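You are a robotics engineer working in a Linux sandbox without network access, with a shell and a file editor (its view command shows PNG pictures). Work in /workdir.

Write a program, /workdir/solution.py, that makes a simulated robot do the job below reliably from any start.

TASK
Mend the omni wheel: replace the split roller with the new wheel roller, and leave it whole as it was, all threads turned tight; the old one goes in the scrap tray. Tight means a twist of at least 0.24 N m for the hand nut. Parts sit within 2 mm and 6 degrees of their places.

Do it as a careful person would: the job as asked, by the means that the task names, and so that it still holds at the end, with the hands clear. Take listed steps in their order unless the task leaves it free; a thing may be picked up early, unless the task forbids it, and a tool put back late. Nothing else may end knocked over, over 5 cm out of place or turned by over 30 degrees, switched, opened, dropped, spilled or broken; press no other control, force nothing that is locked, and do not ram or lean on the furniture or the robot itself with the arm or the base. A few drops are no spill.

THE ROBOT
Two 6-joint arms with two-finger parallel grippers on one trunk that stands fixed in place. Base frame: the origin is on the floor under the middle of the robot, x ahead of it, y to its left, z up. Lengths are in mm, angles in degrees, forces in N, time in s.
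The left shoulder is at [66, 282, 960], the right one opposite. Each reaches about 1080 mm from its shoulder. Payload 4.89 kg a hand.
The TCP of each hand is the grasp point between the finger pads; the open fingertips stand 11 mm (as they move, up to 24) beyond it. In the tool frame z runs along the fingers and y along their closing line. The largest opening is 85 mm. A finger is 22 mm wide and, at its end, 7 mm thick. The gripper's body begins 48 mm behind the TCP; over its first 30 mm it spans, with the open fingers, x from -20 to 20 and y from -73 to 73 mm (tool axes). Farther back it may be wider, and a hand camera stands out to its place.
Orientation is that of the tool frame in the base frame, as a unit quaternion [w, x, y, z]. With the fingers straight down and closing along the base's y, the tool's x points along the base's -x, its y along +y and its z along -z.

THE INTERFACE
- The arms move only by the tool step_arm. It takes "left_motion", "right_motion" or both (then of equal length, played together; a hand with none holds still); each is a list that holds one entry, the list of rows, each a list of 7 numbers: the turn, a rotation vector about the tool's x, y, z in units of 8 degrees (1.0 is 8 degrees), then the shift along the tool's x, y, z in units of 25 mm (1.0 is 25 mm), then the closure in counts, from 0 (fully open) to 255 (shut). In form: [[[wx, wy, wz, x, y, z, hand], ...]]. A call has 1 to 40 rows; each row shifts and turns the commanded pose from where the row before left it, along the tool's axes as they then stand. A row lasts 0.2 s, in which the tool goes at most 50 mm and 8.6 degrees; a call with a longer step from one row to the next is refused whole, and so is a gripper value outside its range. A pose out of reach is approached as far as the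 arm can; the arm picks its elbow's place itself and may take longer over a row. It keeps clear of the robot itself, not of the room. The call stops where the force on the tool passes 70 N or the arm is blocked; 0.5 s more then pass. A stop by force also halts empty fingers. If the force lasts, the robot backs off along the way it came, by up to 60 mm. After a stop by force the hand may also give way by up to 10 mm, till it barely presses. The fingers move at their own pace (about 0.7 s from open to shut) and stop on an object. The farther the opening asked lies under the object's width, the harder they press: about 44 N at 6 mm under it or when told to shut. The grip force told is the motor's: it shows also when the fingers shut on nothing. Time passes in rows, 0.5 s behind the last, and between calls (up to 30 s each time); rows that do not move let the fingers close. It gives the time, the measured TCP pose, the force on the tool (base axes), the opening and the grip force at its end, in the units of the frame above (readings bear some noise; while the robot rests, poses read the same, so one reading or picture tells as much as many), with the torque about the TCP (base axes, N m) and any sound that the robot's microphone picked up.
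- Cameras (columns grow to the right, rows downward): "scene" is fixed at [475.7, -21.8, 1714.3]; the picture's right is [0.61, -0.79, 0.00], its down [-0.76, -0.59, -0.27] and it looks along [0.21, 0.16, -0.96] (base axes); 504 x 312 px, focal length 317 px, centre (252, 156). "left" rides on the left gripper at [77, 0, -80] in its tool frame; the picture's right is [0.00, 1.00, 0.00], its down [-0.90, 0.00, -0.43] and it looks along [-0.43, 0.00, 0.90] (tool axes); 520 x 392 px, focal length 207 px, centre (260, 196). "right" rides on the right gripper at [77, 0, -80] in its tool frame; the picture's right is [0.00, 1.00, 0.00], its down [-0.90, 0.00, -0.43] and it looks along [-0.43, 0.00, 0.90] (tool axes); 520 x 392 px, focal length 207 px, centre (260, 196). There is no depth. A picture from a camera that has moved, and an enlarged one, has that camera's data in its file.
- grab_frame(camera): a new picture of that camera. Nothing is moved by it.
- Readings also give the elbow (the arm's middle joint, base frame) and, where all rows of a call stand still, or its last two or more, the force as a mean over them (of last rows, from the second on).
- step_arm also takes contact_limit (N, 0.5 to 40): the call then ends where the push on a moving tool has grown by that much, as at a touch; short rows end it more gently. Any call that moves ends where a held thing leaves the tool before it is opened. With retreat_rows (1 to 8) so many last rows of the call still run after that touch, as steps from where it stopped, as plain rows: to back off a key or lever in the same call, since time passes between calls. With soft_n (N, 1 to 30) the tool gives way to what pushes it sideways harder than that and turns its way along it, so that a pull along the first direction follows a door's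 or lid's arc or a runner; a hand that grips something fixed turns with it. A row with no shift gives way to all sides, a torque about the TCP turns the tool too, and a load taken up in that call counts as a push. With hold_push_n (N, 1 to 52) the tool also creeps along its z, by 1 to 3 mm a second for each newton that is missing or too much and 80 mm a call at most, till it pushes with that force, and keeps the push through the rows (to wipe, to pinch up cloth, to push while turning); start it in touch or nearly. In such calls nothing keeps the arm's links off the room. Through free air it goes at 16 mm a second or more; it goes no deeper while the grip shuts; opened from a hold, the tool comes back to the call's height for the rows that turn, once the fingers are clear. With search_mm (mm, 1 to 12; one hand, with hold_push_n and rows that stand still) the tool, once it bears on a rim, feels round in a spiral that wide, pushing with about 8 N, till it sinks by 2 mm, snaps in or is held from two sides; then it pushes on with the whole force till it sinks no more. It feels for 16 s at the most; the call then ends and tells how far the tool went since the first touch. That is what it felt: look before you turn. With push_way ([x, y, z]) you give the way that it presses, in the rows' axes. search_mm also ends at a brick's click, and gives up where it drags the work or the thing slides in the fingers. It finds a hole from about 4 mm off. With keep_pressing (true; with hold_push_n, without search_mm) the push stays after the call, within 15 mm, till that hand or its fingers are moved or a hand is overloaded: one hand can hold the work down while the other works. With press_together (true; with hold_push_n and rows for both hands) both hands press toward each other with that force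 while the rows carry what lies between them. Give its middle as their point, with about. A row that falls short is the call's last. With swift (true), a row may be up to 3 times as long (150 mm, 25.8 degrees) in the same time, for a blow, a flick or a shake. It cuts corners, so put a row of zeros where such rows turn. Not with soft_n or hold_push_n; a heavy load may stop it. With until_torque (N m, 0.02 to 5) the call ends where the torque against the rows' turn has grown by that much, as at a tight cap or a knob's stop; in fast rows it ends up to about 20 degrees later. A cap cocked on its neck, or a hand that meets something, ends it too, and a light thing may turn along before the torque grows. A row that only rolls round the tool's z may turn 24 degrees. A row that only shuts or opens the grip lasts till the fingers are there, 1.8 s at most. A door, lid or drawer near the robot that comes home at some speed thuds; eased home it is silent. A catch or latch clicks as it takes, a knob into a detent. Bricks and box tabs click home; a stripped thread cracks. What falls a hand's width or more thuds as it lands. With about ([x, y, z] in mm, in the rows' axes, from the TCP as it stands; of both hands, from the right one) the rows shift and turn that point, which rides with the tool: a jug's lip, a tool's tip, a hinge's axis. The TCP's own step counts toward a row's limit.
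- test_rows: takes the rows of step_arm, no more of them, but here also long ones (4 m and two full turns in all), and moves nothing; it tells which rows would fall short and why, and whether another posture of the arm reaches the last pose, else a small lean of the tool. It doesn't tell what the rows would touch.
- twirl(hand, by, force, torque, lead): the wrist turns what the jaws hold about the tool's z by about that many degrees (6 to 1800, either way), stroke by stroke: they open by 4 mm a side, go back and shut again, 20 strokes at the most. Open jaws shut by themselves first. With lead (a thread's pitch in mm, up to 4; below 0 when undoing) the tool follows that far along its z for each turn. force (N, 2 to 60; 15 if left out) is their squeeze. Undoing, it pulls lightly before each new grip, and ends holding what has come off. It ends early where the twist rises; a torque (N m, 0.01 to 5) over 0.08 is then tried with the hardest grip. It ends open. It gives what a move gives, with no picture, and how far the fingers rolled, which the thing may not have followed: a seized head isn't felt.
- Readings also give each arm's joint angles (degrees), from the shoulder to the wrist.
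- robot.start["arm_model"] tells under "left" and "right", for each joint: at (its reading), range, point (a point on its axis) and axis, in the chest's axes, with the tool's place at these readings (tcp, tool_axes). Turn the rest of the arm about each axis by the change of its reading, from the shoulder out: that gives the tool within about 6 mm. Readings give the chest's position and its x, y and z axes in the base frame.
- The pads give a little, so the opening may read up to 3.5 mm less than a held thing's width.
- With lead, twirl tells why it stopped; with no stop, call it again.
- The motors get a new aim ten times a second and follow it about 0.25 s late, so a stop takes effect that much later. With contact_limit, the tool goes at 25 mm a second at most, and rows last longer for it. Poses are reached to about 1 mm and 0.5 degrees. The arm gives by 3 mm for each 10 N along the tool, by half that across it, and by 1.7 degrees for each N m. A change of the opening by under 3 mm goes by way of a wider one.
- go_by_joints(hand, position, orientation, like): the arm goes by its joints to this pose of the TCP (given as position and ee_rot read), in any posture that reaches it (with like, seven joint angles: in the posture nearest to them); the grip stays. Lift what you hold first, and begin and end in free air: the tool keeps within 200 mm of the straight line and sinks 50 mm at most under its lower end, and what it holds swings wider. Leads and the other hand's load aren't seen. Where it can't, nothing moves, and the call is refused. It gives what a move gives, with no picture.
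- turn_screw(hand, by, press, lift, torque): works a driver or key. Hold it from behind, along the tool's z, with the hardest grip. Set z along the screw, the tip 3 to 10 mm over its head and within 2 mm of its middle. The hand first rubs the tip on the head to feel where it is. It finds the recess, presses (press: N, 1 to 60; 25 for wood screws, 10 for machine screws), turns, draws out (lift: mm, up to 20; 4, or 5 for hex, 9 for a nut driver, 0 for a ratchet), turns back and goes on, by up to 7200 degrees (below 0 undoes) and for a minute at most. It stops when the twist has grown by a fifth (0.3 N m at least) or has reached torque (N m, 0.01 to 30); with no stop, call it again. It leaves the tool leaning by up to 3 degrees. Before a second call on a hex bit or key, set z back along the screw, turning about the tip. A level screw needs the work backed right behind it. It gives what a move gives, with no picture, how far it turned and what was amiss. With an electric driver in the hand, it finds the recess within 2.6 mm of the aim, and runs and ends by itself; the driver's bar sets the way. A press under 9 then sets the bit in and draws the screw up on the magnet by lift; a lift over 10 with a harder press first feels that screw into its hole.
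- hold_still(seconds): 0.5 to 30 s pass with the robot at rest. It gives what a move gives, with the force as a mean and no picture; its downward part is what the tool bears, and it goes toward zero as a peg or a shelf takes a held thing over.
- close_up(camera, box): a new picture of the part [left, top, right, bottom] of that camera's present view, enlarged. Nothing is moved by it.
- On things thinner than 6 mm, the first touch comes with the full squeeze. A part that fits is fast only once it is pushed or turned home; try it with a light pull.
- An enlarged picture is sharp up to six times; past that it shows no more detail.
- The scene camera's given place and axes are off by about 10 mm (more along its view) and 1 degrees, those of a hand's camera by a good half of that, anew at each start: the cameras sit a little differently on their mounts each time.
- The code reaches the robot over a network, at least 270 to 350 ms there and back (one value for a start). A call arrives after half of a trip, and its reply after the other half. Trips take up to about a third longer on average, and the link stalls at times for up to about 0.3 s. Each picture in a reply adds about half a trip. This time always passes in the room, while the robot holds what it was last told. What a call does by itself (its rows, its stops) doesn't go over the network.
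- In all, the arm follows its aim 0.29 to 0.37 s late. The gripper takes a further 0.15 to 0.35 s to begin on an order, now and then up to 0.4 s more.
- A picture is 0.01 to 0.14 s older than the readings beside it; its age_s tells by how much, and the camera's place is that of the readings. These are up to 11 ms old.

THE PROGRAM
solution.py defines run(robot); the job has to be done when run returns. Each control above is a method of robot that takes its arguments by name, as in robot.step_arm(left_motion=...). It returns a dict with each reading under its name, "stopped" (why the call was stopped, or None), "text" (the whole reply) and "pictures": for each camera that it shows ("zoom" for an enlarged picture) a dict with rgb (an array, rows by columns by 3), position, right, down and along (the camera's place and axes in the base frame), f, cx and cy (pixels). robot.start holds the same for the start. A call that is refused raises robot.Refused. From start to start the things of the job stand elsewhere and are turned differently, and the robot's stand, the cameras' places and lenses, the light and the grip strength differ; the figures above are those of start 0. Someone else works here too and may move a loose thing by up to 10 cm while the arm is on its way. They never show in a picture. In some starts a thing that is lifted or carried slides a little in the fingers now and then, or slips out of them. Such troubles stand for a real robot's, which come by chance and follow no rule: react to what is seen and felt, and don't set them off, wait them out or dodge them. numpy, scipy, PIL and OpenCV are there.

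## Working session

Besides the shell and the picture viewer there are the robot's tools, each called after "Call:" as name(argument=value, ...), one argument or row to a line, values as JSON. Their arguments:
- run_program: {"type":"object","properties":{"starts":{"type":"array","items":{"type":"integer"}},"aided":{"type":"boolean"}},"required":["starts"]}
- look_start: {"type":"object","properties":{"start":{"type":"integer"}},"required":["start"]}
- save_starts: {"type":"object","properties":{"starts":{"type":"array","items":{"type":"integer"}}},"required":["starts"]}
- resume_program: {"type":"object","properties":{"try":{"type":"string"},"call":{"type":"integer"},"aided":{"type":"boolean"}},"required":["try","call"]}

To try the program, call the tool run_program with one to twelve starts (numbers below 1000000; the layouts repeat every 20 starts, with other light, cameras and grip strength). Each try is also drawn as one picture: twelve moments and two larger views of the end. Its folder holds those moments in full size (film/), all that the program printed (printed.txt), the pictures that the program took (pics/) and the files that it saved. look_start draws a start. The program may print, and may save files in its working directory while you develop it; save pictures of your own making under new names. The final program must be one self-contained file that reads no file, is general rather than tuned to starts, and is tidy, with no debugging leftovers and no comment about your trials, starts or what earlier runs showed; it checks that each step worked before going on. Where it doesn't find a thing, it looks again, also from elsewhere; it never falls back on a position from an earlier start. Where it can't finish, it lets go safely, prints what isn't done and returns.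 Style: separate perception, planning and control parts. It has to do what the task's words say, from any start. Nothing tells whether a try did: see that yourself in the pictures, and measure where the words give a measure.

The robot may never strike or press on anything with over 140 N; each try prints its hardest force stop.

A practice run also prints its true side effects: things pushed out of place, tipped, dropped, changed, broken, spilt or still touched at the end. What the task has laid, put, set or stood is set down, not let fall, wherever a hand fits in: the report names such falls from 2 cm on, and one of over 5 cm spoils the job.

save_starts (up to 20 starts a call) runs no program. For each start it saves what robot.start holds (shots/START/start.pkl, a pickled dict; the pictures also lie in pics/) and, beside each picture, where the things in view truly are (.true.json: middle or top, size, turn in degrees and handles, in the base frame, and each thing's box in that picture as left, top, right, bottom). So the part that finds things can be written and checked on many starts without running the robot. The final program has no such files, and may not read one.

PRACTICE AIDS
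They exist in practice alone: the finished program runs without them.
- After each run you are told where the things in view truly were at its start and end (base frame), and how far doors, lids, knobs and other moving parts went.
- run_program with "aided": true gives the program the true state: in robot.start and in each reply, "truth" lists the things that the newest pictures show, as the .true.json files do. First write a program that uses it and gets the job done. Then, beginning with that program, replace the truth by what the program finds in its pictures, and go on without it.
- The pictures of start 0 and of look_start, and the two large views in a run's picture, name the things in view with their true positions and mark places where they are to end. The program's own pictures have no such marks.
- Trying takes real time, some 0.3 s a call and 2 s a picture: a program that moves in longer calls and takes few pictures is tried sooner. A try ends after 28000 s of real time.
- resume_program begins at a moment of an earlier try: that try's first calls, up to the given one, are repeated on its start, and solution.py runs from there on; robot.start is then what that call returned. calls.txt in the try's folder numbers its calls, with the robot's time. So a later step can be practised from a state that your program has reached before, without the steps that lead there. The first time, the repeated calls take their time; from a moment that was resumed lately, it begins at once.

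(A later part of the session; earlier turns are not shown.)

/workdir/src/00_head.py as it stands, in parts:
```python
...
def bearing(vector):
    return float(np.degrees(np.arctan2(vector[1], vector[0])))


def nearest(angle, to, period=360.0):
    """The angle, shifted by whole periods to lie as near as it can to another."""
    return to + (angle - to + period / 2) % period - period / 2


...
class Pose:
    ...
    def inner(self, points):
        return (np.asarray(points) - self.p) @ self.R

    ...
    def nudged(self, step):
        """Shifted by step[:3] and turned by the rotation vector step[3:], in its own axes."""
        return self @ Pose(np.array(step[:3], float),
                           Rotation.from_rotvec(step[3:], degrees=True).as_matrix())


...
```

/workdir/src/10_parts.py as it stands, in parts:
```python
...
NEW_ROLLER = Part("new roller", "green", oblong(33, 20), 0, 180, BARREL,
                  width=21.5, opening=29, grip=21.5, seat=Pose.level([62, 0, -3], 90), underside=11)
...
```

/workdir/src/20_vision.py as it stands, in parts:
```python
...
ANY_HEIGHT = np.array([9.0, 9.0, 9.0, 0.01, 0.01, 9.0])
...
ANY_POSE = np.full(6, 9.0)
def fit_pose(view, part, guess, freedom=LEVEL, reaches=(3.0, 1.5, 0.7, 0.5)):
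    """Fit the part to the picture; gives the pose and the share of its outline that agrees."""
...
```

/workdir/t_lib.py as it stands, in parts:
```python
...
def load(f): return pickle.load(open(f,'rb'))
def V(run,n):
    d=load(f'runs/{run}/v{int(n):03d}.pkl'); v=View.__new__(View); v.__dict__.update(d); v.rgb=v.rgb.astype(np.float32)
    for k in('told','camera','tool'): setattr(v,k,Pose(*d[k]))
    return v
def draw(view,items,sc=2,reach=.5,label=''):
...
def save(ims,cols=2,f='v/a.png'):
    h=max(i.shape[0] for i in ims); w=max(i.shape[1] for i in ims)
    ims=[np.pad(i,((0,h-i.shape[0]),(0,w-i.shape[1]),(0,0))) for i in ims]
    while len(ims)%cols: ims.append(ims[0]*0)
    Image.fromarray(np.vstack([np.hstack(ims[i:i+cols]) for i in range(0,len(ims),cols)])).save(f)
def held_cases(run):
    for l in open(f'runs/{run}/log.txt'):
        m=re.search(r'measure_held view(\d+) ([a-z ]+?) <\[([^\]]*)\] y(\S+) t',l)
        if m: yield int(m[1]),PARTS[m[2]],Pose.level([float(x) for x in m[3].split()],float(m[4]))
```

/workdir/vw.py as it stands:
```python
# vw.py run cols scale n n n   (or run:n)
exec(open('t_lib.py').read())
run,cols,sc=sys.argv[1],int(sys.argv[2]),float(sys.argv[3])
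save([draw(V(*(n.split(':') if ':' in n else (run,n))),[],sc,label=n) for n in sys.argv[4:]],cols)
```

```bash
cd /workdir && sed -n 415,470p runs/020_start24/log.txt | cut -c1-230; for s in 020_start* ; do :; done; grep -h "keep_pressing" -B2 runs/0{18,19,20}_start*/log.txt | grep " \. " | cut -c1-170
```

```text
 190  462.3 > shift new roller fit_roller
 190  462.3   > take new roller
 190  462.3     > locate new roller
 191  467.2       . l16 g169  p=[809.9 109.  818. ] y36.2 F=[ 0.5 -0.3  0.9] Tz=-0.04 w=28.7
 192  467.2       @ view 38 [809.06 108.64 757.  ] 47.29 TRUE wheel roller [809.0, 108.0, 757.0] y-142.0 t15
 192  467.2         < match_part (view38) new roller [809.06 108.64 757.  ] 22 1.00 => (0.96, <[809.76 108.34 757.  ] y36.0 t0.0>) [0.1s]
 192  467.2       < measure_part view38 new roller <[809.06 108.64 757.  ] y36.0 t0.0> 22 => <[808.8  107.42 757.  ] y38.0 t0.0> [0.2s]
 192  467.2     > grasp new roller <[808.8  107.42 778.5 ] y-142.0 t0.0>
 193  470.4       . l7 g169  p=[808.3 107.3 820. ] y37.7 F=[-0.2 -0.1  0.1] Tz=-0.03 w=28.7
 194  473.2       . l9 g169 {'contact_limit': 5} p=[807.5 107.  779.6] y38.1 F=[-0.8  0.5 -0.1] Tz=0.02 w=28.7
 195  474.4       . l1 g169 {'hold_push_n': 1} p=[808.8 107.7 778.3] y38.1 F=[ 0.3 -0.6 -0.1] Tz=-0.03 w=28.7
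 196  476.1       . l1 g255  p=[808.9 107.8 778.3] y38.1 F=[-0.2 -0.1 -0.1] Tz=-0.01 w=21.2
 197  478.7     . l8 g255 {'hold_push_n': 6, 'push_way': [-0.0, -0.0, -1.0]} p=[808.8 107.6 798.8] y38.1 F=[-0.8  0.2 -0.1] Tz=0.02 w=21.2
 197  478.7   > fit_roller new roller
 197  478.7     > bring new roller <[588.72  47.89 764.  ] y-88.4 t0.0> 28.00
 198  484.9       . l26 g255  p=[589.4  47.8 814.5] y-88.4 F=[-0.5  0.3  0.1] Tz=0.03 w=21.2
 199  484.9       @ view 39 [589.12  48.16 793.2 ] 33.29 HELD wheel roller intool [ 0.2 -0.3 22.5] y92.0 t12
 199  484.9       < measure_held view39 new roller <[589.12  48.16 793.2 ] y-88.4 t0.2> => <[589.66  48.68 793.2 ] y-87.3 t0.2> [0.2s]
 199  484.9     < bring  => <[588.41  47.08 785.3 ] y90.6 t0.2> 
 200  484.9     @ view 40 [625.7   48.94 767.  ] 75 HELD wheel roller intool [ 0.2 -0.3 22.5] y92.0 t12
 200  484.9     > measure_hub view40
 200  484.9     < measure_hub  => True 
 200  484.9     > lower <[588.1   47.09 785.3 ] y90.4 t0.2> 2.50
 201  494.3       . l35 g255 {'hold_push_n': 2.5, 'push_way': [-0.0, 0.0, 1.0]} p=[588.7  47.2 789.3] y-89.3 F=[1.4 0.  1.8] Tz=0.05 w=21.2
 201  494.3     < lower  => 4.00 
 201  494.3     > lift_clear new roller
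 202  496.3       . l5 g255 {'hold_push_n': 6, 'push_way': [0.0, -0.0, -1.0]} p=[588.5  47.4 801.2] y-89.4 F=[ 0.5  1.3 -0.1] Tz=0.02 w=21.2
 203  499.1       . l9 g255 {'hold_push_n': 6, 'push_way': [0.0, -0.0, -1.0]} p=[588.2  47.2 822.5] y-89.4 F=[-0.4 -0.3  0.3] Tz=0.0 w=21.2
 203  499.1     > bring new roller <[589.21  47.93 764.  ] y-88.5 t0.0> 28.00
 204  501.5       . l7 g255  p=[589.9  47.5 813. ] y-89.9 F=[ 0.  -0.2 -0.7] Tz=0.01 w=21.2
 205  501.5       @ view 41 [590.3   48.25 791.7 ] 33.29 HELD wheel roller intool [-0.4  0.1 23. ] y90.0 t11
 205  501.5       < measure_held view41 new roller <[590.3   48.25 791.7 ] y-88.9 t0.3> => <[590.54  48.1  791.7 ] y-88.7 t0.3> [0.2s]
 205  501.5     < bring  => <[588.66  47.26 785.3 ] y90.3 t0.2> 
 206  501.5     @ view 42 [625.4   48.88 767.  ] 75 HELD wheel roller intool [-0.4  0.1 23. ] y90.0 t11
 206  501.5     > measure_hub view42
 206  501.5     < measure_hub  => True 
 206  501.5     > lower <[588.68  47.13 785.3 ] y90.5 t0.2> 2.50
 207  510.4       . l33 g255 {'hold_push_n': 2.5, 'push_way': [0.0, -0.0, 1.0]} p=[588.8  47.2 789.5] y-89.4 F=[0.3 0.2 3.1] Tz=0.1 w=21.2
 207  510.4     < lower  => 4.20 
 207  510.4     > lift_clear new roller
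 208  512.5       . l5 g255 {'hold_push_n': 6, 'push_way': [-0.0, -0.0, -1.0]} p=[588.2  47.  799.7] y-89.4 F=[-0.2 -0.3  0.1] Tz=0.0 w=21.2
 209  515.3       . l9 g255 {'hold_push_n': 6, 'push_way': [-0.0, -0.0, -1.0]} p=[587.8  47.2 820.5] y-89.4 F=[ 0.4 -0.3  0.2] Tz=-0.01 w=21.2
 209  515.3     > bring new roller <[587.63  47.76 764.  ] y-88.3 t0.0> 28.00
 210  517.7       . l7 g255  p=[587.4  47.1 813. ] y-89.4 F=[0.1 0.2 0.1] Tz=-0.01 w=21.2
 211  517.7       @ view 43 [587.91  47.83 791.7 ] 33.29 HELD wheel roller intool [-0.1  0.7 22. ] y91.0 t12
 211  517.7       < measure_held view43 new roller <[587.91  47.83 791.7 ] y-88.2 t0.2> => <[587.92  47.87 791.69] y-88.6 t0.2> [0.1s]
 211  517.7     < bring  => <[587.08  47.04 785.31] y90.8 t0.2> 
 212  517.7     @ view 44 [625.42  48.88 767.  ] 75 HELD wheel roller intool [-0.1  0.7 22. ] y91.0 t12
 212  517.7     > measure_hub view44
 212  517.7     < measure_hub  => True 
 212  517.7     > lower <[587.26  46.73 785.31] y91.0 t0.2> 2.50
 213  526.6       . l33 g255 {'hold_push_n': 2.5, 'push_way': [-0.0, 0.0, 1.0]} p=[587.5  46.9 791.6] y-88.9 F=[0.5 3.2 1.5] Tz=0.02 w=21.2
 213  526.6     < lower  => 6.29 
 213  526.6     > lift_clear new roller
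 214  528.6       . l5 g255 {'hold_push_n': 6, 'push_way': [-0.0, 0.0, -1.0]} p=[587.7  47.  802.3] y-88.9 F=[ 0.3 -0.2 -0.4] Tz=0.02 w=21.2
 215  531.2       . l8 g255 {'hold_push_n': 6, 'push_way': [-0.0, 0.0, -1.0]} p=[587.6  47.2 821.1] y-88.9 F=[ 0.2  0.2 -0.1] Tz=0.01 w=21.2
  39   89.5           . r1 g64 {'hold_push_n': 1} p=[676.3   5.3 801.5] y45.0 F=[ 0.2  0.  -0.2] Tz=0.01 w=64.4
  40   92.6           . r10 g64 {'hold_push_n': 4, 'push_way': [0.7, -0.0, 0.7]} p=[676.4   5.3 793.9] y45.1 F=[ 0.2 -0.4  3.5] Tz=0.0 w=64.4
  41   94.8           . r6 g64 {'hold_push_n': 18, 'push_way': [0.7, 0.0, 0.7], 'keep_pressing': True} p=[676.3   5.5 793.5] y45.0 F=[-2.  -0.8 17.8] Tz=-0.04 w=65.1
  38   89.0           . l1 g64 {'hold_push_n': 1} p=[ 535.1 -315.1  803.7] y-45.0 F=[ 0.  -1.3 -0.4] Tz=-0.01 w=64.0
  39   91.9           . l10 g64 {'hold_push_n': 4, 'push_way': [0.7, 0.0, 0.7]} p=[ 535.5 -316.   794.4] y-45.1 F=[-0.1  0.9  2.7] Tz=0.03 w=64.0
  40   94.6           . l6 g64 {'hold_push_n': 18, 'push_way': [0.7, 0.0, 0.7], 'keep_pressing': True} p=[ 535.4 -316.   794.4] y-45.1 F=[-1.8  2.7 18.7] Tz=-0.03 w=63.7
  37   88.2           . r1 g64 {'hold_push_n': 1} p=[535.2  75.8 802.9] y44.9 F=[0.  1.  0.1] Tz=-0.06 w=64.5
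  38   91.3           . r10 g64 {'hold_push_n': 4, 'push_way': [0.7, 0.0, 0.7]} p=[534.9  75.8 794.1] y44.9 F=[-0.4 -0.1  4.7] Tz=-0.02 w=64.5
  39   93.5           . r6 g64 {'hold_push_n': 18, 'push_way': [0.7, 0.0, 0.7], 'keep_pressing': True} p=[535.1  75.8 793.7] y45.1 F=[-2.  -0.7 16.3] Tz=-0.01 w=65.3
  39   92.5           . r1 g64 {'hold_push_n': 1} p=[641.3  40.7 803.1] y44.8 F=[-0.8  0.5 -0.3] Tz=-0.03 w=64.5
  40   95.4           . r10 g64 {'hold_push_n': 4, 'push_way': [0.7, 0.0, 0.7]} p=[641.4  40.5 794. ] y44.9 F=[-0.7 -1.   4.7] Tz=0.01 w=64.5
  41   97.6           . r6 g64 {'hold_push_n': 18, 'push_way': [0.7, -0.0, 0.7], 'keep_pressing': True} p=[641.4  40.6 793.7] y45.0 F=[-1.1 -0.6 18. ] Tz=-0.02 w=65.3
  39   93.7           . r2 g64 {'hold_push_n': 1} p=[711.9  40.  803.4] y45.3 F=[ 0.1 -0.1  0.3] Tz=0.01 w=64.1
  40   96.7           . r10 g64 {'hold_push_n': 4, 'push_way': [0.7, -0.0, 0.7]} p=[711.9  40.  793.9] y45.3 F=[-0.8 -0.3  4.6] Tz=-0.01 w=64.5
  41   98.8           . r6 g64 {'hold_push_n': 18, 'push_way': [0.7, 0.0, 0.7], 'keep_pressing': True} p=[712.   40.  793.5] y45.5 F=[-1.7 -0.7 16.7] Tz=-0.01 w=65.5
  39   95.1           . r1 g64 {'hold_push_n': 1} p=[570.7  40.4 803.5] y45.0 F=[ 0.  -0.1 -0.5] Tz=-0.01 w=64.4
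  40   98.1           . r10 g64 {'hold_push_n': 4, 'push_way': [0.7, -0.0, 0.7]} p=[571.   40.7 794.3] y44.9 F=[-1.1  0.1  4.4] Tz=0.01 w=64.4
  41  100.4           . r6 g64 {'hold_push_n': 18, 'push_way': [0.7, 0.0, 0.7], 'keep_pressing': True} p=[571.   40.8 794. ] y45.0 F=[-1.  -1.3 18. ] Tz=0.01 w=65.1
  41   92.7           . r1 g64 {'hold_push_n': 1} p=[605.5   5.5 802.7] y45.0 F=[ 0.2 -0.4  0. ] Tz=0.01 w=64.7
  42   95.6           . r10 g64 {'hold_push_n': 4, 'push_way': [0.7, -0.0, 0.7]} p=[605.    5.5 794.2] y45.0 F=[-0.1  0.3  4.6] Tz=-0.03 w=64.7
  43   97.7           . r6 g64 {'hold_push_n': 18, 'push_way': [0.7, 0.0, 0.7], 'keep_pressing': True} p=[605.1   5.5 793.8] y45.0 F=[-0.4 -1.  17.1] Tz=-0.01 w=65.1
  40   96.5           . r1 g64 {'hold_push_n': 1} p=[605.4  75.5 803.9] y45.2 F=[-0.7  0.  -0.1] Tz=0.0 w=64.5
  41   99.5           . r10 g64 {'hold_push_n': 4, 'push_way': [0.7, -0.0, 0.7]} p=[605.8  75.4 794.2] y45.1 F=[-0.8 -0.1  3.8] Tz=0.0 w=64.5
  42  101.7           . r6 g64 {'hold_push_n': 18, 'push_way': [0.7, -0.0, 0.7], 'keep_pressing': True} p=[606.   75.4 793.7] y45.1 F=[-1.1 -0.5 17.8] Tz=0.0 w=65.9
  42  101.6           . r1 g64 {'hold_push_n': 1} p=[569.4  40.9 802.3] y45.0 F=[-0.4  0.5  0.6] Tz=-0.03 w=64.5
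  43  104.7           . r10 g64 {'hold_push_n': 4, 'push_way': [0.7, -0.0, 0.7]} p=[569.2  40.9 794.1] y45.1 F=[-0.8 -0.3  3.6] Tz=0.0 w=64.5
  44  106.9           . r6 g64 {'hold_push_n': 18, 'push_way': [0.7, 0.0, 0.7], 'keep_pressing': True} p=[569.3  40.9 793.6] y45.2 F=[-1.7 -0.4 17.1] Tz=0.06 w=65.1
  42   98.2           . r1 g64 {'hold_push_n': 1} p=[569.9  40.3 803.1] y45.0 F=[0.5 0.9 0.7] Tz=-0.02 w=64.4
  43  101.2           . r10 g64 {'hold_push_n': 4, 'push_way': [0.7, -0.0, 0.7]} p=[570.1  40.5 794. ] y44.9 F=[ 0.1 -0.1  4. ] Tz=-0.01 w=64.4
  44  103.4           . r6 g64 {'hold_push_n': 18, 'push_way': [0.7, 0.0, 0.7], 'keep_pressing': True} p=[570.2  40.5 793.6] y44.9 F=[-1.2 -0.3 17. ] Tz=-0.02 w=65.1
  40   96.2           . r1 g64 {'hold_push_n': 1} p=[640.9  40.4 802.1] y45.0 F=[0.5 0.7 0. ] Tz=0.01 w=64.6
  41   99.2           . r10 g64 {'hold_push_n': 4, 'push_way': [0.7, 0.0, 0.7]} p=[641.   40.2 794.2] y45.2 F=[-0.5 -0.5  4.1] Tz=-0.03 w=64.6
  42  101.5           . r6 g64 {'hold_push_n': 18, 'push_way': [0.7, 0.0, 0.7], 'keep_pressing': True} p=[641.1  40.3 793.7] y45.1 F=[-1.6 -0.9 18.7] Tz=0.01 w=65.7
  42   98.0           . r1 g64 {'hold_push_n': 1} p=[675.8  75.1 802.3] y45.3 F=[-0.7  0.5  0.3] Tz=0.02 w=64.1
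  43  101.0           . r10 g64 {'hold_push_n': 4, 'push_way': [0.7, 0.0, 0.7]} p=[675.8  75.1 794.1] y45.3 F=[ 0.5 -0.4  3.1] Tz=-0.02 w=64.1
  44  103.8           . r6 g64 {'hold_push_n': 18, 'push_way': [0.7, 0.0, 0.7], 'keep_pressing': True} p=[677.1  75.6 793.5] y45.2 F=[-0.5 -1.4 17.2] Tz=-0.01 w=65.9
  42   99.0           . r1 g64 {'hold_push_n': 1} p=[535.6  75.7 802.5] y45.0 F=[ 0.   0.1 -0.3] Tz=0.0 w=64.2
  43  102.2           . r10 g64 {'hold_push_n': 4, 'push_way': [0.7, -0.0, 0.7]} p=[535.6  75.6 794. ] y44.9 F=[-0.4 -0.2  5. ] Tz=-0.01 w=64.2
  44  105.2           . r6 g64 {'hold_push_n': 18, 'push_way': [0.7, -0.0, 0.7], 'keep_pressing': True} p=[536.   76.3 793.6] y45.1 F=[-1.2 -0.7 16.3] Tz=0.04 w=65.8
  40   98.0           . r1 g64 {'hold_push_n': 1} p=[570.6 110.3 801.8] y45.4 F=[-0.3 -1.3 -0.5] Tz=-0.03 w=64.4
  41  101.0           . r10 g64 {'hold_push_n': 4, 'push_way': [0.7, -0.0, 0.7]} p=[570.4 110.7 794.2] y45.4 F=[-0.7 -0.3  4.3] Tz=-0.03 w=64.4
  42  104.3           . r6 g64 {'hold_push_n': 18, 'push_way': [0.7, -0.0, 0.7], 'keep_pressing': True} p=[570.5 108.7 793. ] y45.2 F=[-3.1 -4.6 17.5] Tz=0.08 w=65.9
  42  100.7           . r1 g64 {'hold_push_n': 1} p=[605.3  76.  802.8] y45.0 F=[ 1.1 -0.4 -0.2] Tz=0.02 w=64.1
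  43  103.7           . r10 g64 {'hold_push_n': 4, 'push_way': [0.7, -0.0, 0.7]} p=[605.5  76.2 794.3] y45.0 F=[-0.7 -0.2  4.2] Tz=-0.02 w=64.1
  44  106.8           . r6 g64 {'hold_push_n': 18, 'push_way': [0.7, 0.0, 0.7], 'keep_pressing': True} p=[606.2  76.4 793.6] y45.1 F=[ 1.   0.8 18.3] Tz=-0.09 w=65.6
  41   98.4           . r1 g64 {'hold_push_n': 1} p=[571.2  39.7 803.2] y45.1 F=[ 0.6 -0.8  0.3] Tz=0.0 w=64.3
  42  101.6           . r10 g64 {'hold_push_n': 4, 'push_way': [0.7, 0.0, 0.7]} p=[571.2  39.6 794.3] y44.9 F=[-0.1 -0.7  3.3] Tz=0.0 w=64.3
  43  104.6           . r6 g64 {'hold_push_n': 18, 'push_way': [0.7, -0.0, 0.7], 'keep_pressing': True} p=[571.6  40.6 790.2] y45.0 F=[0.2 3.5 7.1] Tz=-0.08 w=71.3
  40   95.5           . r1 g64 {'hold_push_n': 1} p=[570.3  40.4 802.2] y45.3 F=[ 0.5 -0.8  0.2] Tz=-0.01 w=64.6
  41   98.6           . r10 g64 {'hold_push_n': 4, 'push_way': [0.7, 0.0, 0.7]} p=[570.5  40.2 794. ] y45.4 F=[ 0.1 -0.6  4.7] Tz=0.01 w=64.6
  42  100.7           . r6 g64 {'hold_push_n': 18, 'push_way': [0.7, 0.0, 0.7], 'keep_pressing': True} p=[570.7  40.1 793.6] y45.4 F=[-0.6 -1.2 15.6] Tz=0.02 w=65.1
  40   94.9           . r2 g64 {'hold_push_n': 1} p=[676.8   4.5 803.1] y45.3 F=[-0.3 -0.3 -0.4] Tz=0.01 w=64.2
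  41   97.9           . r10 g64 {'hold_push_n': 4, 'push_way': [0.7, 0.0, 0.7]} p=[676.6   4.3 794.2] y45.5 F=[0.2 0.1 3.2] Tz=0.01 w=64.2
  42  100.8           . r6 g64 {'hold_push_n': 18, 'push_way': [0.7, -0.0, 0.7], 'keep_pressing': True} p=[677.9   4.3 793.6] y45.2 F=[ 0.8  1.2 16.3] Tz=-0.07 w=65.6
  40   97.9           . r1 g64 {'hold_push_n': 1} p=[535.5  75.4 802.7] y45.0 F=[0.2 0.3 0. ] Tz=-0.01 w=64.1
  41  100.9           . r10 g64 {'hold_push_n': 4, 'push_way': [0.7, -0.0, 0.7]} p=[535.5  75.5 794.1] y45.1 F=[ 0.1 -0.6  5.3] Tz=0.0 w=64.1
  42  103.2           . r6 g64 {'hold_push_n': 18, 'push_way': [0.7, -0.0, 0.7], 'keep_pressing': True} p=[535.6  75.6 793.7] y45.2 F=[-1.9 -0.8 16. ] Tz=0.03 w=65.5
```

```bash
cd /workdir && ls runs/020_start36/film; cat runs/020_start36/printed.txt; ls runs/008_start1 runs/008_start1/film | head -50
```

```text
00_0s.png
01_12s.png
02_18s.png
03_34s.png
04_49s.png
05_56s.png
06_77s.png
07_84s.png
08_96s.png
09_108s.png
10_118s.png
11_127s.png
done: find the wheel, the new roller and the tray
the helping hand is not on the cover; looking for it
stopped because the wheel is not on its stand as it was
not done: take off the hub cap; take off the hand nut; take off the sprocket; take off the cover; put the split roller in the scrap tray; fit the new roller; put back the cover; put back the sprocket; screw the hand nut tight; push on the hub cap; check the wheel and the tray
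sim time 126.7 calls 51 looks 18
runs/008_start1:
b2.pkl
b2.png
b5.pkl
b5.png
b6.pkl
b6.png
b7.pkl
b7.png
calls.txt
cap_held.pkl
cap_held.png
cap_up.pkl
cap_up.png
film
film.png
pics
printed.txt
sc.pkl
sc.png
solution.py

runs/008_start1/film:
00_0s.png
01_7s.png
02_13s.png
03_13s.png
04_20s.png
05_26s.png
06_27s.png
07_33s.png
08_39s.png
09_39s.png
10_44s.png
11_45s.png
```

View /workdir/runs/020_start36/film/09_108s.png

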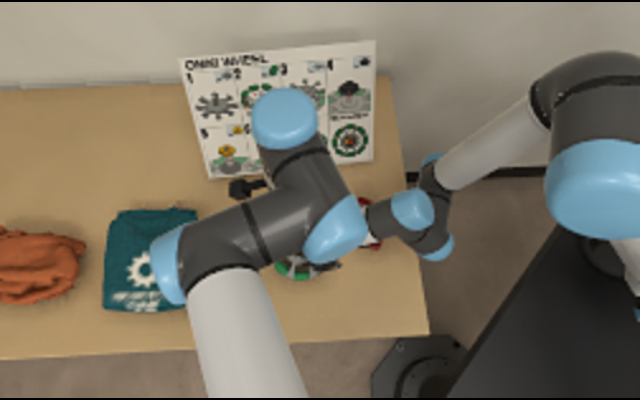

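```bash
cd /workdir && python vw.py 020_start24 2 1.3 16 39 40 41; cp v/a.png v/b.png; python - <<'E'
from PIL import Image
ims=[Image.open(f'/workdir/runs/008_start1/{n}.png') for n in('b2','b5','b6','b7')]
print([i.size for i in ims])
w,h=ims[0].size
o=Image.new('RGB',(2*w,2*h))
for k,i in enumerate(ims): o.paste(i,((k%2)*w,(k//2)*h))
o.save('/workdir/v/c.png')
E
```

```text
[(520, 392), (520, 392), (520, 392), (520, 392)]
```

View /workdir/v/b.png

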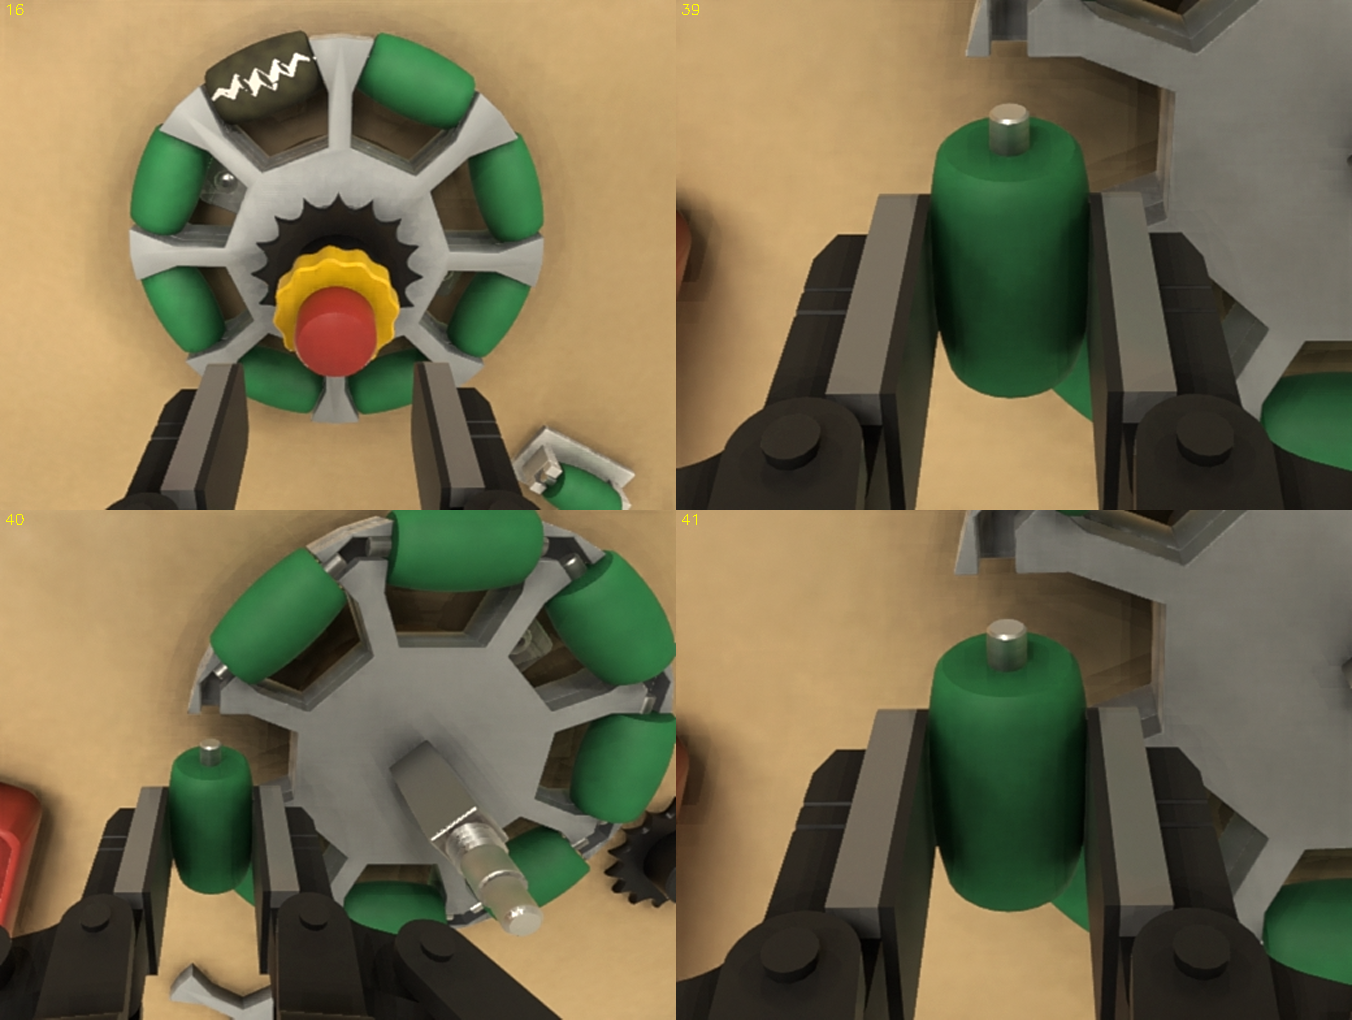

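View /workdir/v/c.png

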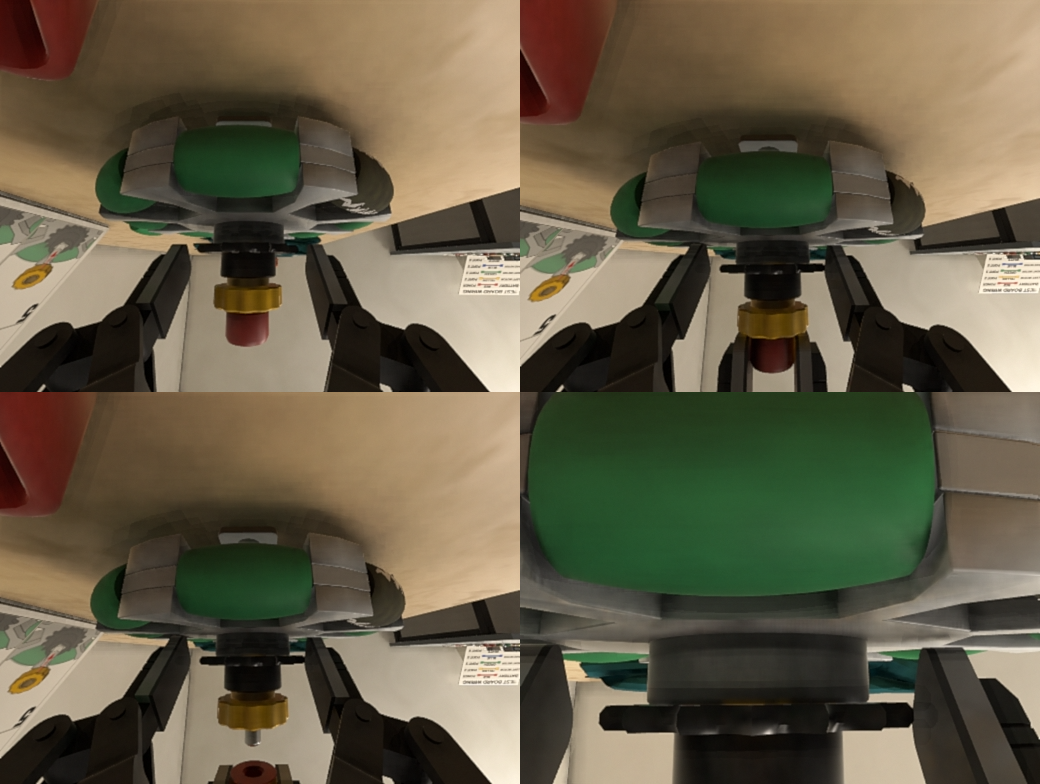

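```bash
cd /workdir && python - <<'E'
import pickle,json,glob,numpy as np
np.set_printoptions(suppress=True,precision=2,linewidth=200)
s=pickle.load(open('shots/0/start.pkl','rb'))
m=s['arm_model']['left']
print(m if not isinstance(m,dict) else {k:(v if k!='joints' else '') for k,v in m.items()})
for j in m.get('joints',[]): print(j)
print(s['chest position'] if 'chest position' in s else [k for k in s])
for n in range(20):
    s=pickle.load(open(f'shots/{n}/start.pkl','rb'))
    T={}
    for f in glob.glob(f'shots/{n}/**/*.true.json',recursive=True):
        d=json.load(open(f)); d=d if isinstance(d,list) else d.get('things',d)
        for t in d: T[t['name']]=t
    if n==0: print({k:{a:b for a,b in v.items() if a!='box'} for k,v in T.items()})
    def c(k):
        t=[v for a,v in T.items() if k in a]
        return (np.array(t[0].get('centre',t[0].get('top')))[:2],t[0].get('yaw')) if t else (np.array([np.nan]*2),None)
    w=c('cover')[0]
    print(n,'wheel',w,'leaf',c('leaflet')[0]-w,c('leaflet')[1],'roller',c('wheel roller')[0]-w,'tray',c('tray')[0]-w, s.get('chest position'))
E
```

```text
{'at': [-2.7, 0.93, 0.0, 95.38, 96.31, 90.0, -2.72], 'range': [[-170.0, 170.0], [-95.0, 112.0], [0.0, 0.0], [2.0, 164.0], [-66.0, 273.0], [-170.0, 170.0], [-175.0, 175.0]], 'point': [[60.0, 420.0, 0.0], [66.5, 282.2, 0.0], [66.5, 282.2, 0.0], [67.2, 413.3, 424.9], [456.4, 431.7, 381.9], [462.4, 304.8, 381.9], [562.3, 309.5, 281.9]], 'axis': [[0.0, 0.0, -1.0], [-0.047, 0.9989, 0.0], [0.0, 0.0, 0.0], [-0.047, 0.9989, 0.0], [0.047, -0.9989, 0.0], [0.9989, 0.047, 0.0001], [-0.0001, 0.0, 1.0]], 'slides': [False, False, False, False, False, False, False], 'tcp': [562.3, 309.5, 139.8], 'tool_axes': [[-1.0, 0.0004, -0.0001], [0.0004, 1.0, 0.0], [0.0001, 0.0, -1.0]]}
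[-0.0, 0.1, 960.2]
{'wheel roller': {'name': 'wheel roller', 'centre': [629.0, 93.0, 757.0], 'size': [44.0, 22.0, 22.0], 'yaw': -107.0, 'tilt': 15, 'foot_top_z': [744.0, 770.0]}, 'wheel cover': {'name': 'wheel cover', 'centre': [775.0, 45.0, 776.0], 'size': [137.0, 137.0, 18.0], 'yaw': -90.0, 'tilt': 0, 'foot_top_z': [767.0, 785.0]}, 'drive sprocket': {'name': 'drive sprocket', 'centre': [775.0, 45.0, 793.0], 'size': [54.0, 54.0, 16.0], 'yaw': -90.0, 'tilt': 0, 'foot_top_z': [785.0, 801.0]}, 'hand nut': {'name': 'hand nut', 'centre': [775.0, 45.0, 808.0], 'size': [36.0, 36.0, 14.0], 'yaw': -90.0, 'tilt': 0, 'foot_top_z': [801.0, 815.0]}, 'hub cap': {'name': 'hub cap', 'centre': [775.0, 45.0, 824.0], 'size': [22.0, 22.0, 15.0], 'yaw': -90.0, 'tilt': 0, 'foot_top_z': [817.0, 831.0]}, 'split roller': {'name': 'split roller', 'centre': [731.0, 1.0, 764.0], 'size': [44.0, 22.0, 22.0], 'yaw': -45.0, 'tilt': 0, 'foot_top_z': [753.0, 775.0]}, 'omni scrap': {'name': 'omni scrap', 'top': [688.0, -124.0, 744.0], 'size': [104.0, 84.0], 'yaw': 63.0}, 'scrap tray': {'name': 'scrap tray', 'centre': [688.0, -124.0, 753.0], 'size': [110.0, 90.0, 26.0], 'yaw': 63.0, 'tilt': 0, 'foot_top_z': [740.0, 766.0]}, 'folded t-shirt': {'name': 'folded t-shirt', 'centre': [778.0, 384.0, 771.0], 'size': [215.0, 244.0, 21.0], 'yaw': -89.0, 'tilt': 0, 'foot_top_z': [761.0, 781.0]}}
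0 wheel [775.  45.] leaf [nan nan] None roller [-146.   48.] tray [ -87. -169.] [-0.0, 0.1, 960.2]
1 wheel [686.  14.] leaf [ 180. -221.] -144.0 roller [141. -11.] tray [nan nan] [0.0, 0.1, 960.1]
2 wheel [580.  49.] leaf [nan nan] None roller [ 42. 171.] tray [nan nan] [0.0, 0.1, 959.9]
3 wheel [580.  49.] leaf [nan nan] None roller [154.  82.] tray [nan nan] [-0.1, 0.1, 960.0]
4 wheel [651.  49.] leaf [nan nan] None roller [158.  59.] tray [-182.  -66.] [0.1, 0.0, 960.0]
5 wheel [580.  49.] leaf [nan nan] None roller [ 17. 180.] tray [-83. 117.] [-0.1, -0.0, 959.9]
6 wheel [544.  85.] leaf [ 301. -174.] -120.0 roller [ 65. 154.] tray [nan nan] [0.1, 0.1, 960.2]
7 wheel [615.  14.] leaf [ 271. -235.] -140.0 roller [ 69. 147.] tray [nan nan] [0.0, 0.1, 959.9]
8 wheel [615.  85.] leaf [ 290. -107.] -136.0 roller [163.  27.] tray [nan nan] [0.2, 0.0, 960.0]
9 wheel [686.  85.] leaf [nan nan] None roller [127.  77.] tray [-124. -137.] [0.0, 0.0, 960.0]
10 wheel [544.  85.] leaf [ 209. -240.] -121.0 roller [94. 80.] tray [nan nan] [-0.1, -0.0, 960.0]
11 wheel [651.  49.] leaf [nan nan] None roller [-47. 113.] tray [-113. -110.] [0.2, 0.0, 960.0]
12 wheel [580. 120.] leaf [nan nan] None roller [ 65. 107.] tray [-113. -154.] [-0.0, -0.1, 960.2]
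13 wheel [ 545. -325.] leaf [ -43. -346.] 178.0 roller [166. -76.] tray [nan nan] [0.0, 0.0, 960.1]
14 wheel [721.  49.] leaf [ 171. -203.] -132.0 roller [ 93. 145.] tray [-191.  -59.] [0.2, -0.1, 960.2]
15 wheel [615.  85.] leaf [ 240. -157.] -137.0 roller [-66. 108.] tray [ -87. -149.] [-0.0, 0.0, 960.1]
16 wheel [580.  49.] leaf [nan nan] None roller [ 39. 195.] tray [nan nan] [0.1, 0.1, 959.9]
17 wheel [580.  49.] leaf [nan nan] None roller [170.  67.] tray [nan nan] [-0.1, -0.0, 959.9]
18 wheel [686.  14.] leaf [nan nan] None roller [ 43. 177.] tray [nan nan] [-0.1, 0.0, 960.0]
19 wheel [544.  85.] leaf [nan nan] None roller [184.  59.] tray [nan nan] [0.1, 0.1, 960.0]
```

```bash
cd /workdir && cat > t8.py <<'E'
exec(open('t_lib.py').read())
ims=[]
for d in sorted(glob.glob('runs/0[12][0-9]_start*')):
    run=d.split('/')[1]
    if not os.path.exists(d+'/log.txt'): continue
    for n,part,exp in list(held_cases(run)):
        if part is not NEW_ROLLER: continue
        v=V(run,n)
        kept,ks=fit_pose(v,part,exp)
        hi,hs=fit_pose(v,part,exp,ANY_HEIGHT)
        slid,ss=max((fit_pose(v,part,exp.nudged([0,0,-dr,0,0,0]),ANY_POSE) for dr in(0,4,8)),key=lambda f:f[1])
        t=[t for t in v.truth if t['name']=='wheel roller' and np.linalg.norm(np.array(t['centre'])-exp.p)<10]
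        tr=v.tool.inner(t[0]['centre']) if t else np.zeros(3)
        f=lambda p:f"{v.tool.inner(p.p).round(1)} y{nearest(p.yaw-bearing(v.tool.R[:,0]),0,180):.1f} p{np.degrees(np.arcsin(p.R[2,0])):.1f}"
        print(run,n,'true',tr.round(1),'| lev',f(kept),round(ks,2),'| hgt',f(hi),round(hs,2),'| free',f(slid),round(ss,2))
        if (run,n) in(('020_start24',45),('020_start24',39)): ims+=[draw(v,[(part,kept)],1.3,label='level'),draw(v,[(part,slid)],1.3,label='free')]
save(ims,2)
E
python t8.py
```

```text
018_start1 40 true [ 0.1  0.  21.1] | lev [-0.5  0.1 21.3] y0.0 p-0.0 0.61 | hgt [-0.6  0.1 21.3] y-0.0 p-0.0 0.61 | free [ 0.1  0.1 20.2] y-0.1 p-2.0 0.65
018_start13 40 true [-0.1 -0.1 23.1] | lev [ 0.2  0.1 21. ] y-0.1 p-0.0 0.57 | hgt [-0.2  0.1 21.6] y0.1 p-0.0 0.67 | free [ 0.4  0.1 20.6] y0.1 p-2.4 0.67
018_start13 41 true [-0.1  0.2 22.5] | lev [ 0.9  0.2 20.1] y-0.2 p-0.0 0.64 | hgt [ 0.8  0.2 20.2] y-0.1 p0.0 0.65 | free [ 0.8  0.2 20.2] y-0.1 p0.6 0.67
018_start13 43 true [-0.4  0.1 22.8] | lev [ 0.8 -0.1 20.2] y-0.1 p-0.0 0.67 | hgt [ 0.8 -0.1 20.2] y-0.1 p0.0 0.67 | free [ 0.8 -0.1 20.2] y-0.1 p0.7 0.68
018_start6 41 true [-0.2  0.3 21.3] | lev [-0.2 -0.  21.7] y-0.1 p-0.0 0.59 | hgt [-0.4 -0.1 22. ] y-0.1 p-0.0 0.67 | free [ 0.6 -0.1 20.4] y-0.2 p-3.2 0.66
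019_start11 40 true [-0.1  0.2 21.8] | lev [ 0.7 -0.2 20.9] y0.1 p-0.0 0.66 | hgt [ 0.6 -0.2 21. ] y0.0 p-0.0 0.67 | free [ 1.1 -0.1 20.2] y-0.1 p-1.9 0.7
019_start14 40 true [ 0.9 -0.2 22.7] | lev [ 0.7 -0.  21.3] y-0.3 p-0.0 0.66 | hgt [ 0.7 -0.  21.3] y-0.3 p-0.0 0.66 | free [ 1.  -0.  20.9] y-0.4 p-1.2 0.67
019_start5 40 true [-1.1 -0.1 23.3] | lev [-0.1  0.1 22. ] y-0.1 p-0.0 0.56 | hgt [-0.5  0.1 22.6] y-0.2 p-0.0 0.62 | free [ 0.3  0.  21.4] y-0.4 p-1.7 0.69
019_start7 40 true [ 0.   0.2 21.8] | lev [ 0.4 -0.3 21.1] y-0.1 p-0.0 0.56 | hgt [ 0.1 -0.3 21.4] y-0.3 p-0.0 0.59 | free [ 0.7 -0.4 20.4] y-0.1 p-2.3 0.64
019_start8 45 true [ 0.2  0.2 22.1] | lev [ 0.5  0.  21.5] y0.2 p-0.0 0.43 | hgt [-0.1 -0.1 22.4] y-0.1 p-0.0 0.62 | free [ 0.8 -0.1 21. ] y-0.4 p-3.0 0.68
020_start22 39 true [-1.2  0.1 20.9] | lev [-0.4  0.1 20.6] y0.4 p-0.0 0.49 | hgt [-0.9  0.  21.5] y-0.0 p-0.0 0.64 | free [-0.1 -0.1 20. ] y-0.4 p-3.3 0.66
020_start22 41 true [-0.8  0.1 21. ] | lev [-0.5  0.1 20.6] y0.3 p-0.0 0.49 | hgt [-0.9 -0.  21.4] y-0.2 p-0.0 0.64 | free [-0.1 -0.  20. ] y-0.4 p-3.0 0.67
020_start23 39 true [-0.   0.1 21.8] | lev [ 0.9  0.3 21.1] y0.2 p-0.0 0.59 | hgt [ 0.5  0.3 21.7] y0.0 p-0.0 0.62 | free [ 1.2  0.3 20.7] y-0.1 p-1.4 0.66
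020_start24 39 true [ 0.2 -0.3 22.5] | lev [ 0.8  0.4 21.3] y1.1 p-0.0 0.38 | hgt [-0.2  0.1 23.2] y-0.1 p-0.0 0.63 | free [ 0.6  0.1 22. ] y-0.2 p-2.2 0.64
020_start24 41 true [-0.4  0.1 23. ] | lev [ 0.7  0.6 21.3] y1.1 p-0.0 0.38 | hgt [-0.3  0.3 23.3] y0.1 p-0.0 0.65 | free [-0.1  0.3 22.9] y0.1 p-1.1 0.67
020_start24 43 true [-0.1  0.7 22. ] | lev [ 0.7  0.6 21.3] y0.9 p-0.0 0.44 | hgt [-0.1  0.4 22.7] y0.1 p-0.0 0.64 | free [ 0.8  0.4 21.4] y-0.1 p-2.6 0.67
020_start24 45 true [-0.  -0.1 22. ] | lev [ 0.8  0.2 21.3] y0.9 p-0.0 0.44 | hgt [-0.1 -0.  23. ] y0.1 p-0.0 0.69 | free [ 0.3 -0.1 22.3] y-0.0 p-1.5 0.69
020_start24 46 true [ 0.2 -0.5 22.7] | lev [ 0.5  0.1 22.2] y0.3 p-0.0 0.6 | hgt [ 0.3  0.  22.5] y0.2 p-0.0 0.63 | free [ 0.8  0.  21.8] y0.3 p-1.0 0.63
020_start24 48 true [-0.7  0.1 22.5] | lev [ 0.5 -0.  22.2] y0.2 p-0.0 0.64 | hgt [ 0.3 -0.1 22.5] y0.1 p0.0 0.63 | free [ 0.9 -0.1 21.6] y0.2 p-0.4 0.68
020_start24 50 true [ 0.3 -0.4 22.6] | lev [ 0.2 -0.1 22.2] y0.3 p-0.0 0.59 | hgt [ 0.1 -0.1 22.3] y0.3 p0.0 0.62 | free [ 0.2 -0.1 22.2] y0.2 p0.3 0.65
020_start24 52 true [-0.1  0.3 22.4] | lev [ 0.6  0.1 22.2] y0.2 p-0.0 0.66 | hgt [ 0.4  0.1 22.4] y0.1 p-0.0 0.66 | free [ 1.   0.1 21.6] y0.1 p-1.1 0.65
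020_start29 39 true [-0.1 -0.4 20.9] | lev [-1.1 -0.2 21.3] y-0.3 p0.0 0.63 | hgt [-0.9 -0.2 21.1] y-0.2 p-0.0 0.64 | free [-0.1 -0.2 19.9] y-0.2 p-2.5 0.69
020_start30 39 true [ 0.5 -0.1 21.2] | lev [ 0.6 -0.1 20.8] y0.1 p-0.0 0.55 | hgt [ 0.2 -0.2 21.4] y-0.2 p-0.0 0.65 | free [ 0.6 -0.1 20.7] y-0.3 p-1.8 0.69
020_start32 39 true [-0.5 -0.  21. ] | lev [-0.4  0.1 21.3] y0.2 p-0.0 0.54 | hgt [-0.5  0.1 21.4] y0.2 p-0.0 0.56 | free [ 0.8  0.1 19.3] y-0.4 p-4.2 0.63
020_start35 39 true [ 0.6  0.6 22. ] | lev [ 0.7  0.1 22.1] y-0.5 p0.0 0.59 | hgt [ 0.9  0.1 21.9] y-0.4 p-0.0 0.6 | free [ 1.8  0.1 20.4] y-0.7 p-3.0 0.63
020_start37 39 true [ 0.5  0.1 21.5] | lev [ 0.7  0.1 21.4] y0.1 p-0.0 0.55 | hgt [ 0.5  0.1 21.7] y-0.0 p-0.0 0.6 | free [ 1.2  0.1 20.6] y-0.1 p-2.5 0.64
020_start38 39 true [-0.5 -0.3 21.8] | lev [ 0.5  0.4 21.6] y0.3 p-0.0 0.47 | hgt [-0.   0.3 22.3] y-0.1 p-0.0 0.64 | free [ 0.2  0.3 21.9] y-0.1 p-1.1 0.65
020_start38 40 true [-0.4 -0.2 21.8] | lev [ 0.6  0.2 21.6] y0.3 p-0.0 0.64 | hgt [ 0.4  0.2 21.8] y0.2 p0.0 0.68 | free [ 0.5  0.1 21.7] y0.2 p0.4 0.71
020_start38 42 true [-0.5 -0.3 22.2] | lev [ 0.4 -0.2 21.5] y0.1 p0.0 0.67 | hgt [ 0.4 -0.2 21.5] y0.1 p0.0 0.66 | free [ 0.9 -0.2 20.9] y-0.0 p-0.3 0.69
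020_start38 44 true [-0.7  0.4 21.8] | lev [ 0.  -0.1 21.5] y0.0 p0.0 0.67 | hgt [ 0.3 -0.1 21.2] y0.1 p0.0 0.67 | free [ 0.7 -0.1 20.7] y0.0 p-0.3 0.7
020_start38 46 true [-0.1 -0.4 21.7] | lev [ 0.5 -0.1 21.5] y0.1 p-0.0 0.66 | hgt [ 0.5 -0.2 21.6] y0.1 p0.0 0.66 | free [ 0.3 -0.2 21.8] y0.0 p0.5 0.67
020_start39 39 true [ 0.6  0.1 21.7] | lev [ 1.4  0.1 20.7] y-0.0 p-0.0 0.56 | hgt [ 1.   0.1 21.2] y-0.2 p-0.0 0.59 | free [ 1.9 -0.  19.9] y-0.1 p-1.4 0.62
```

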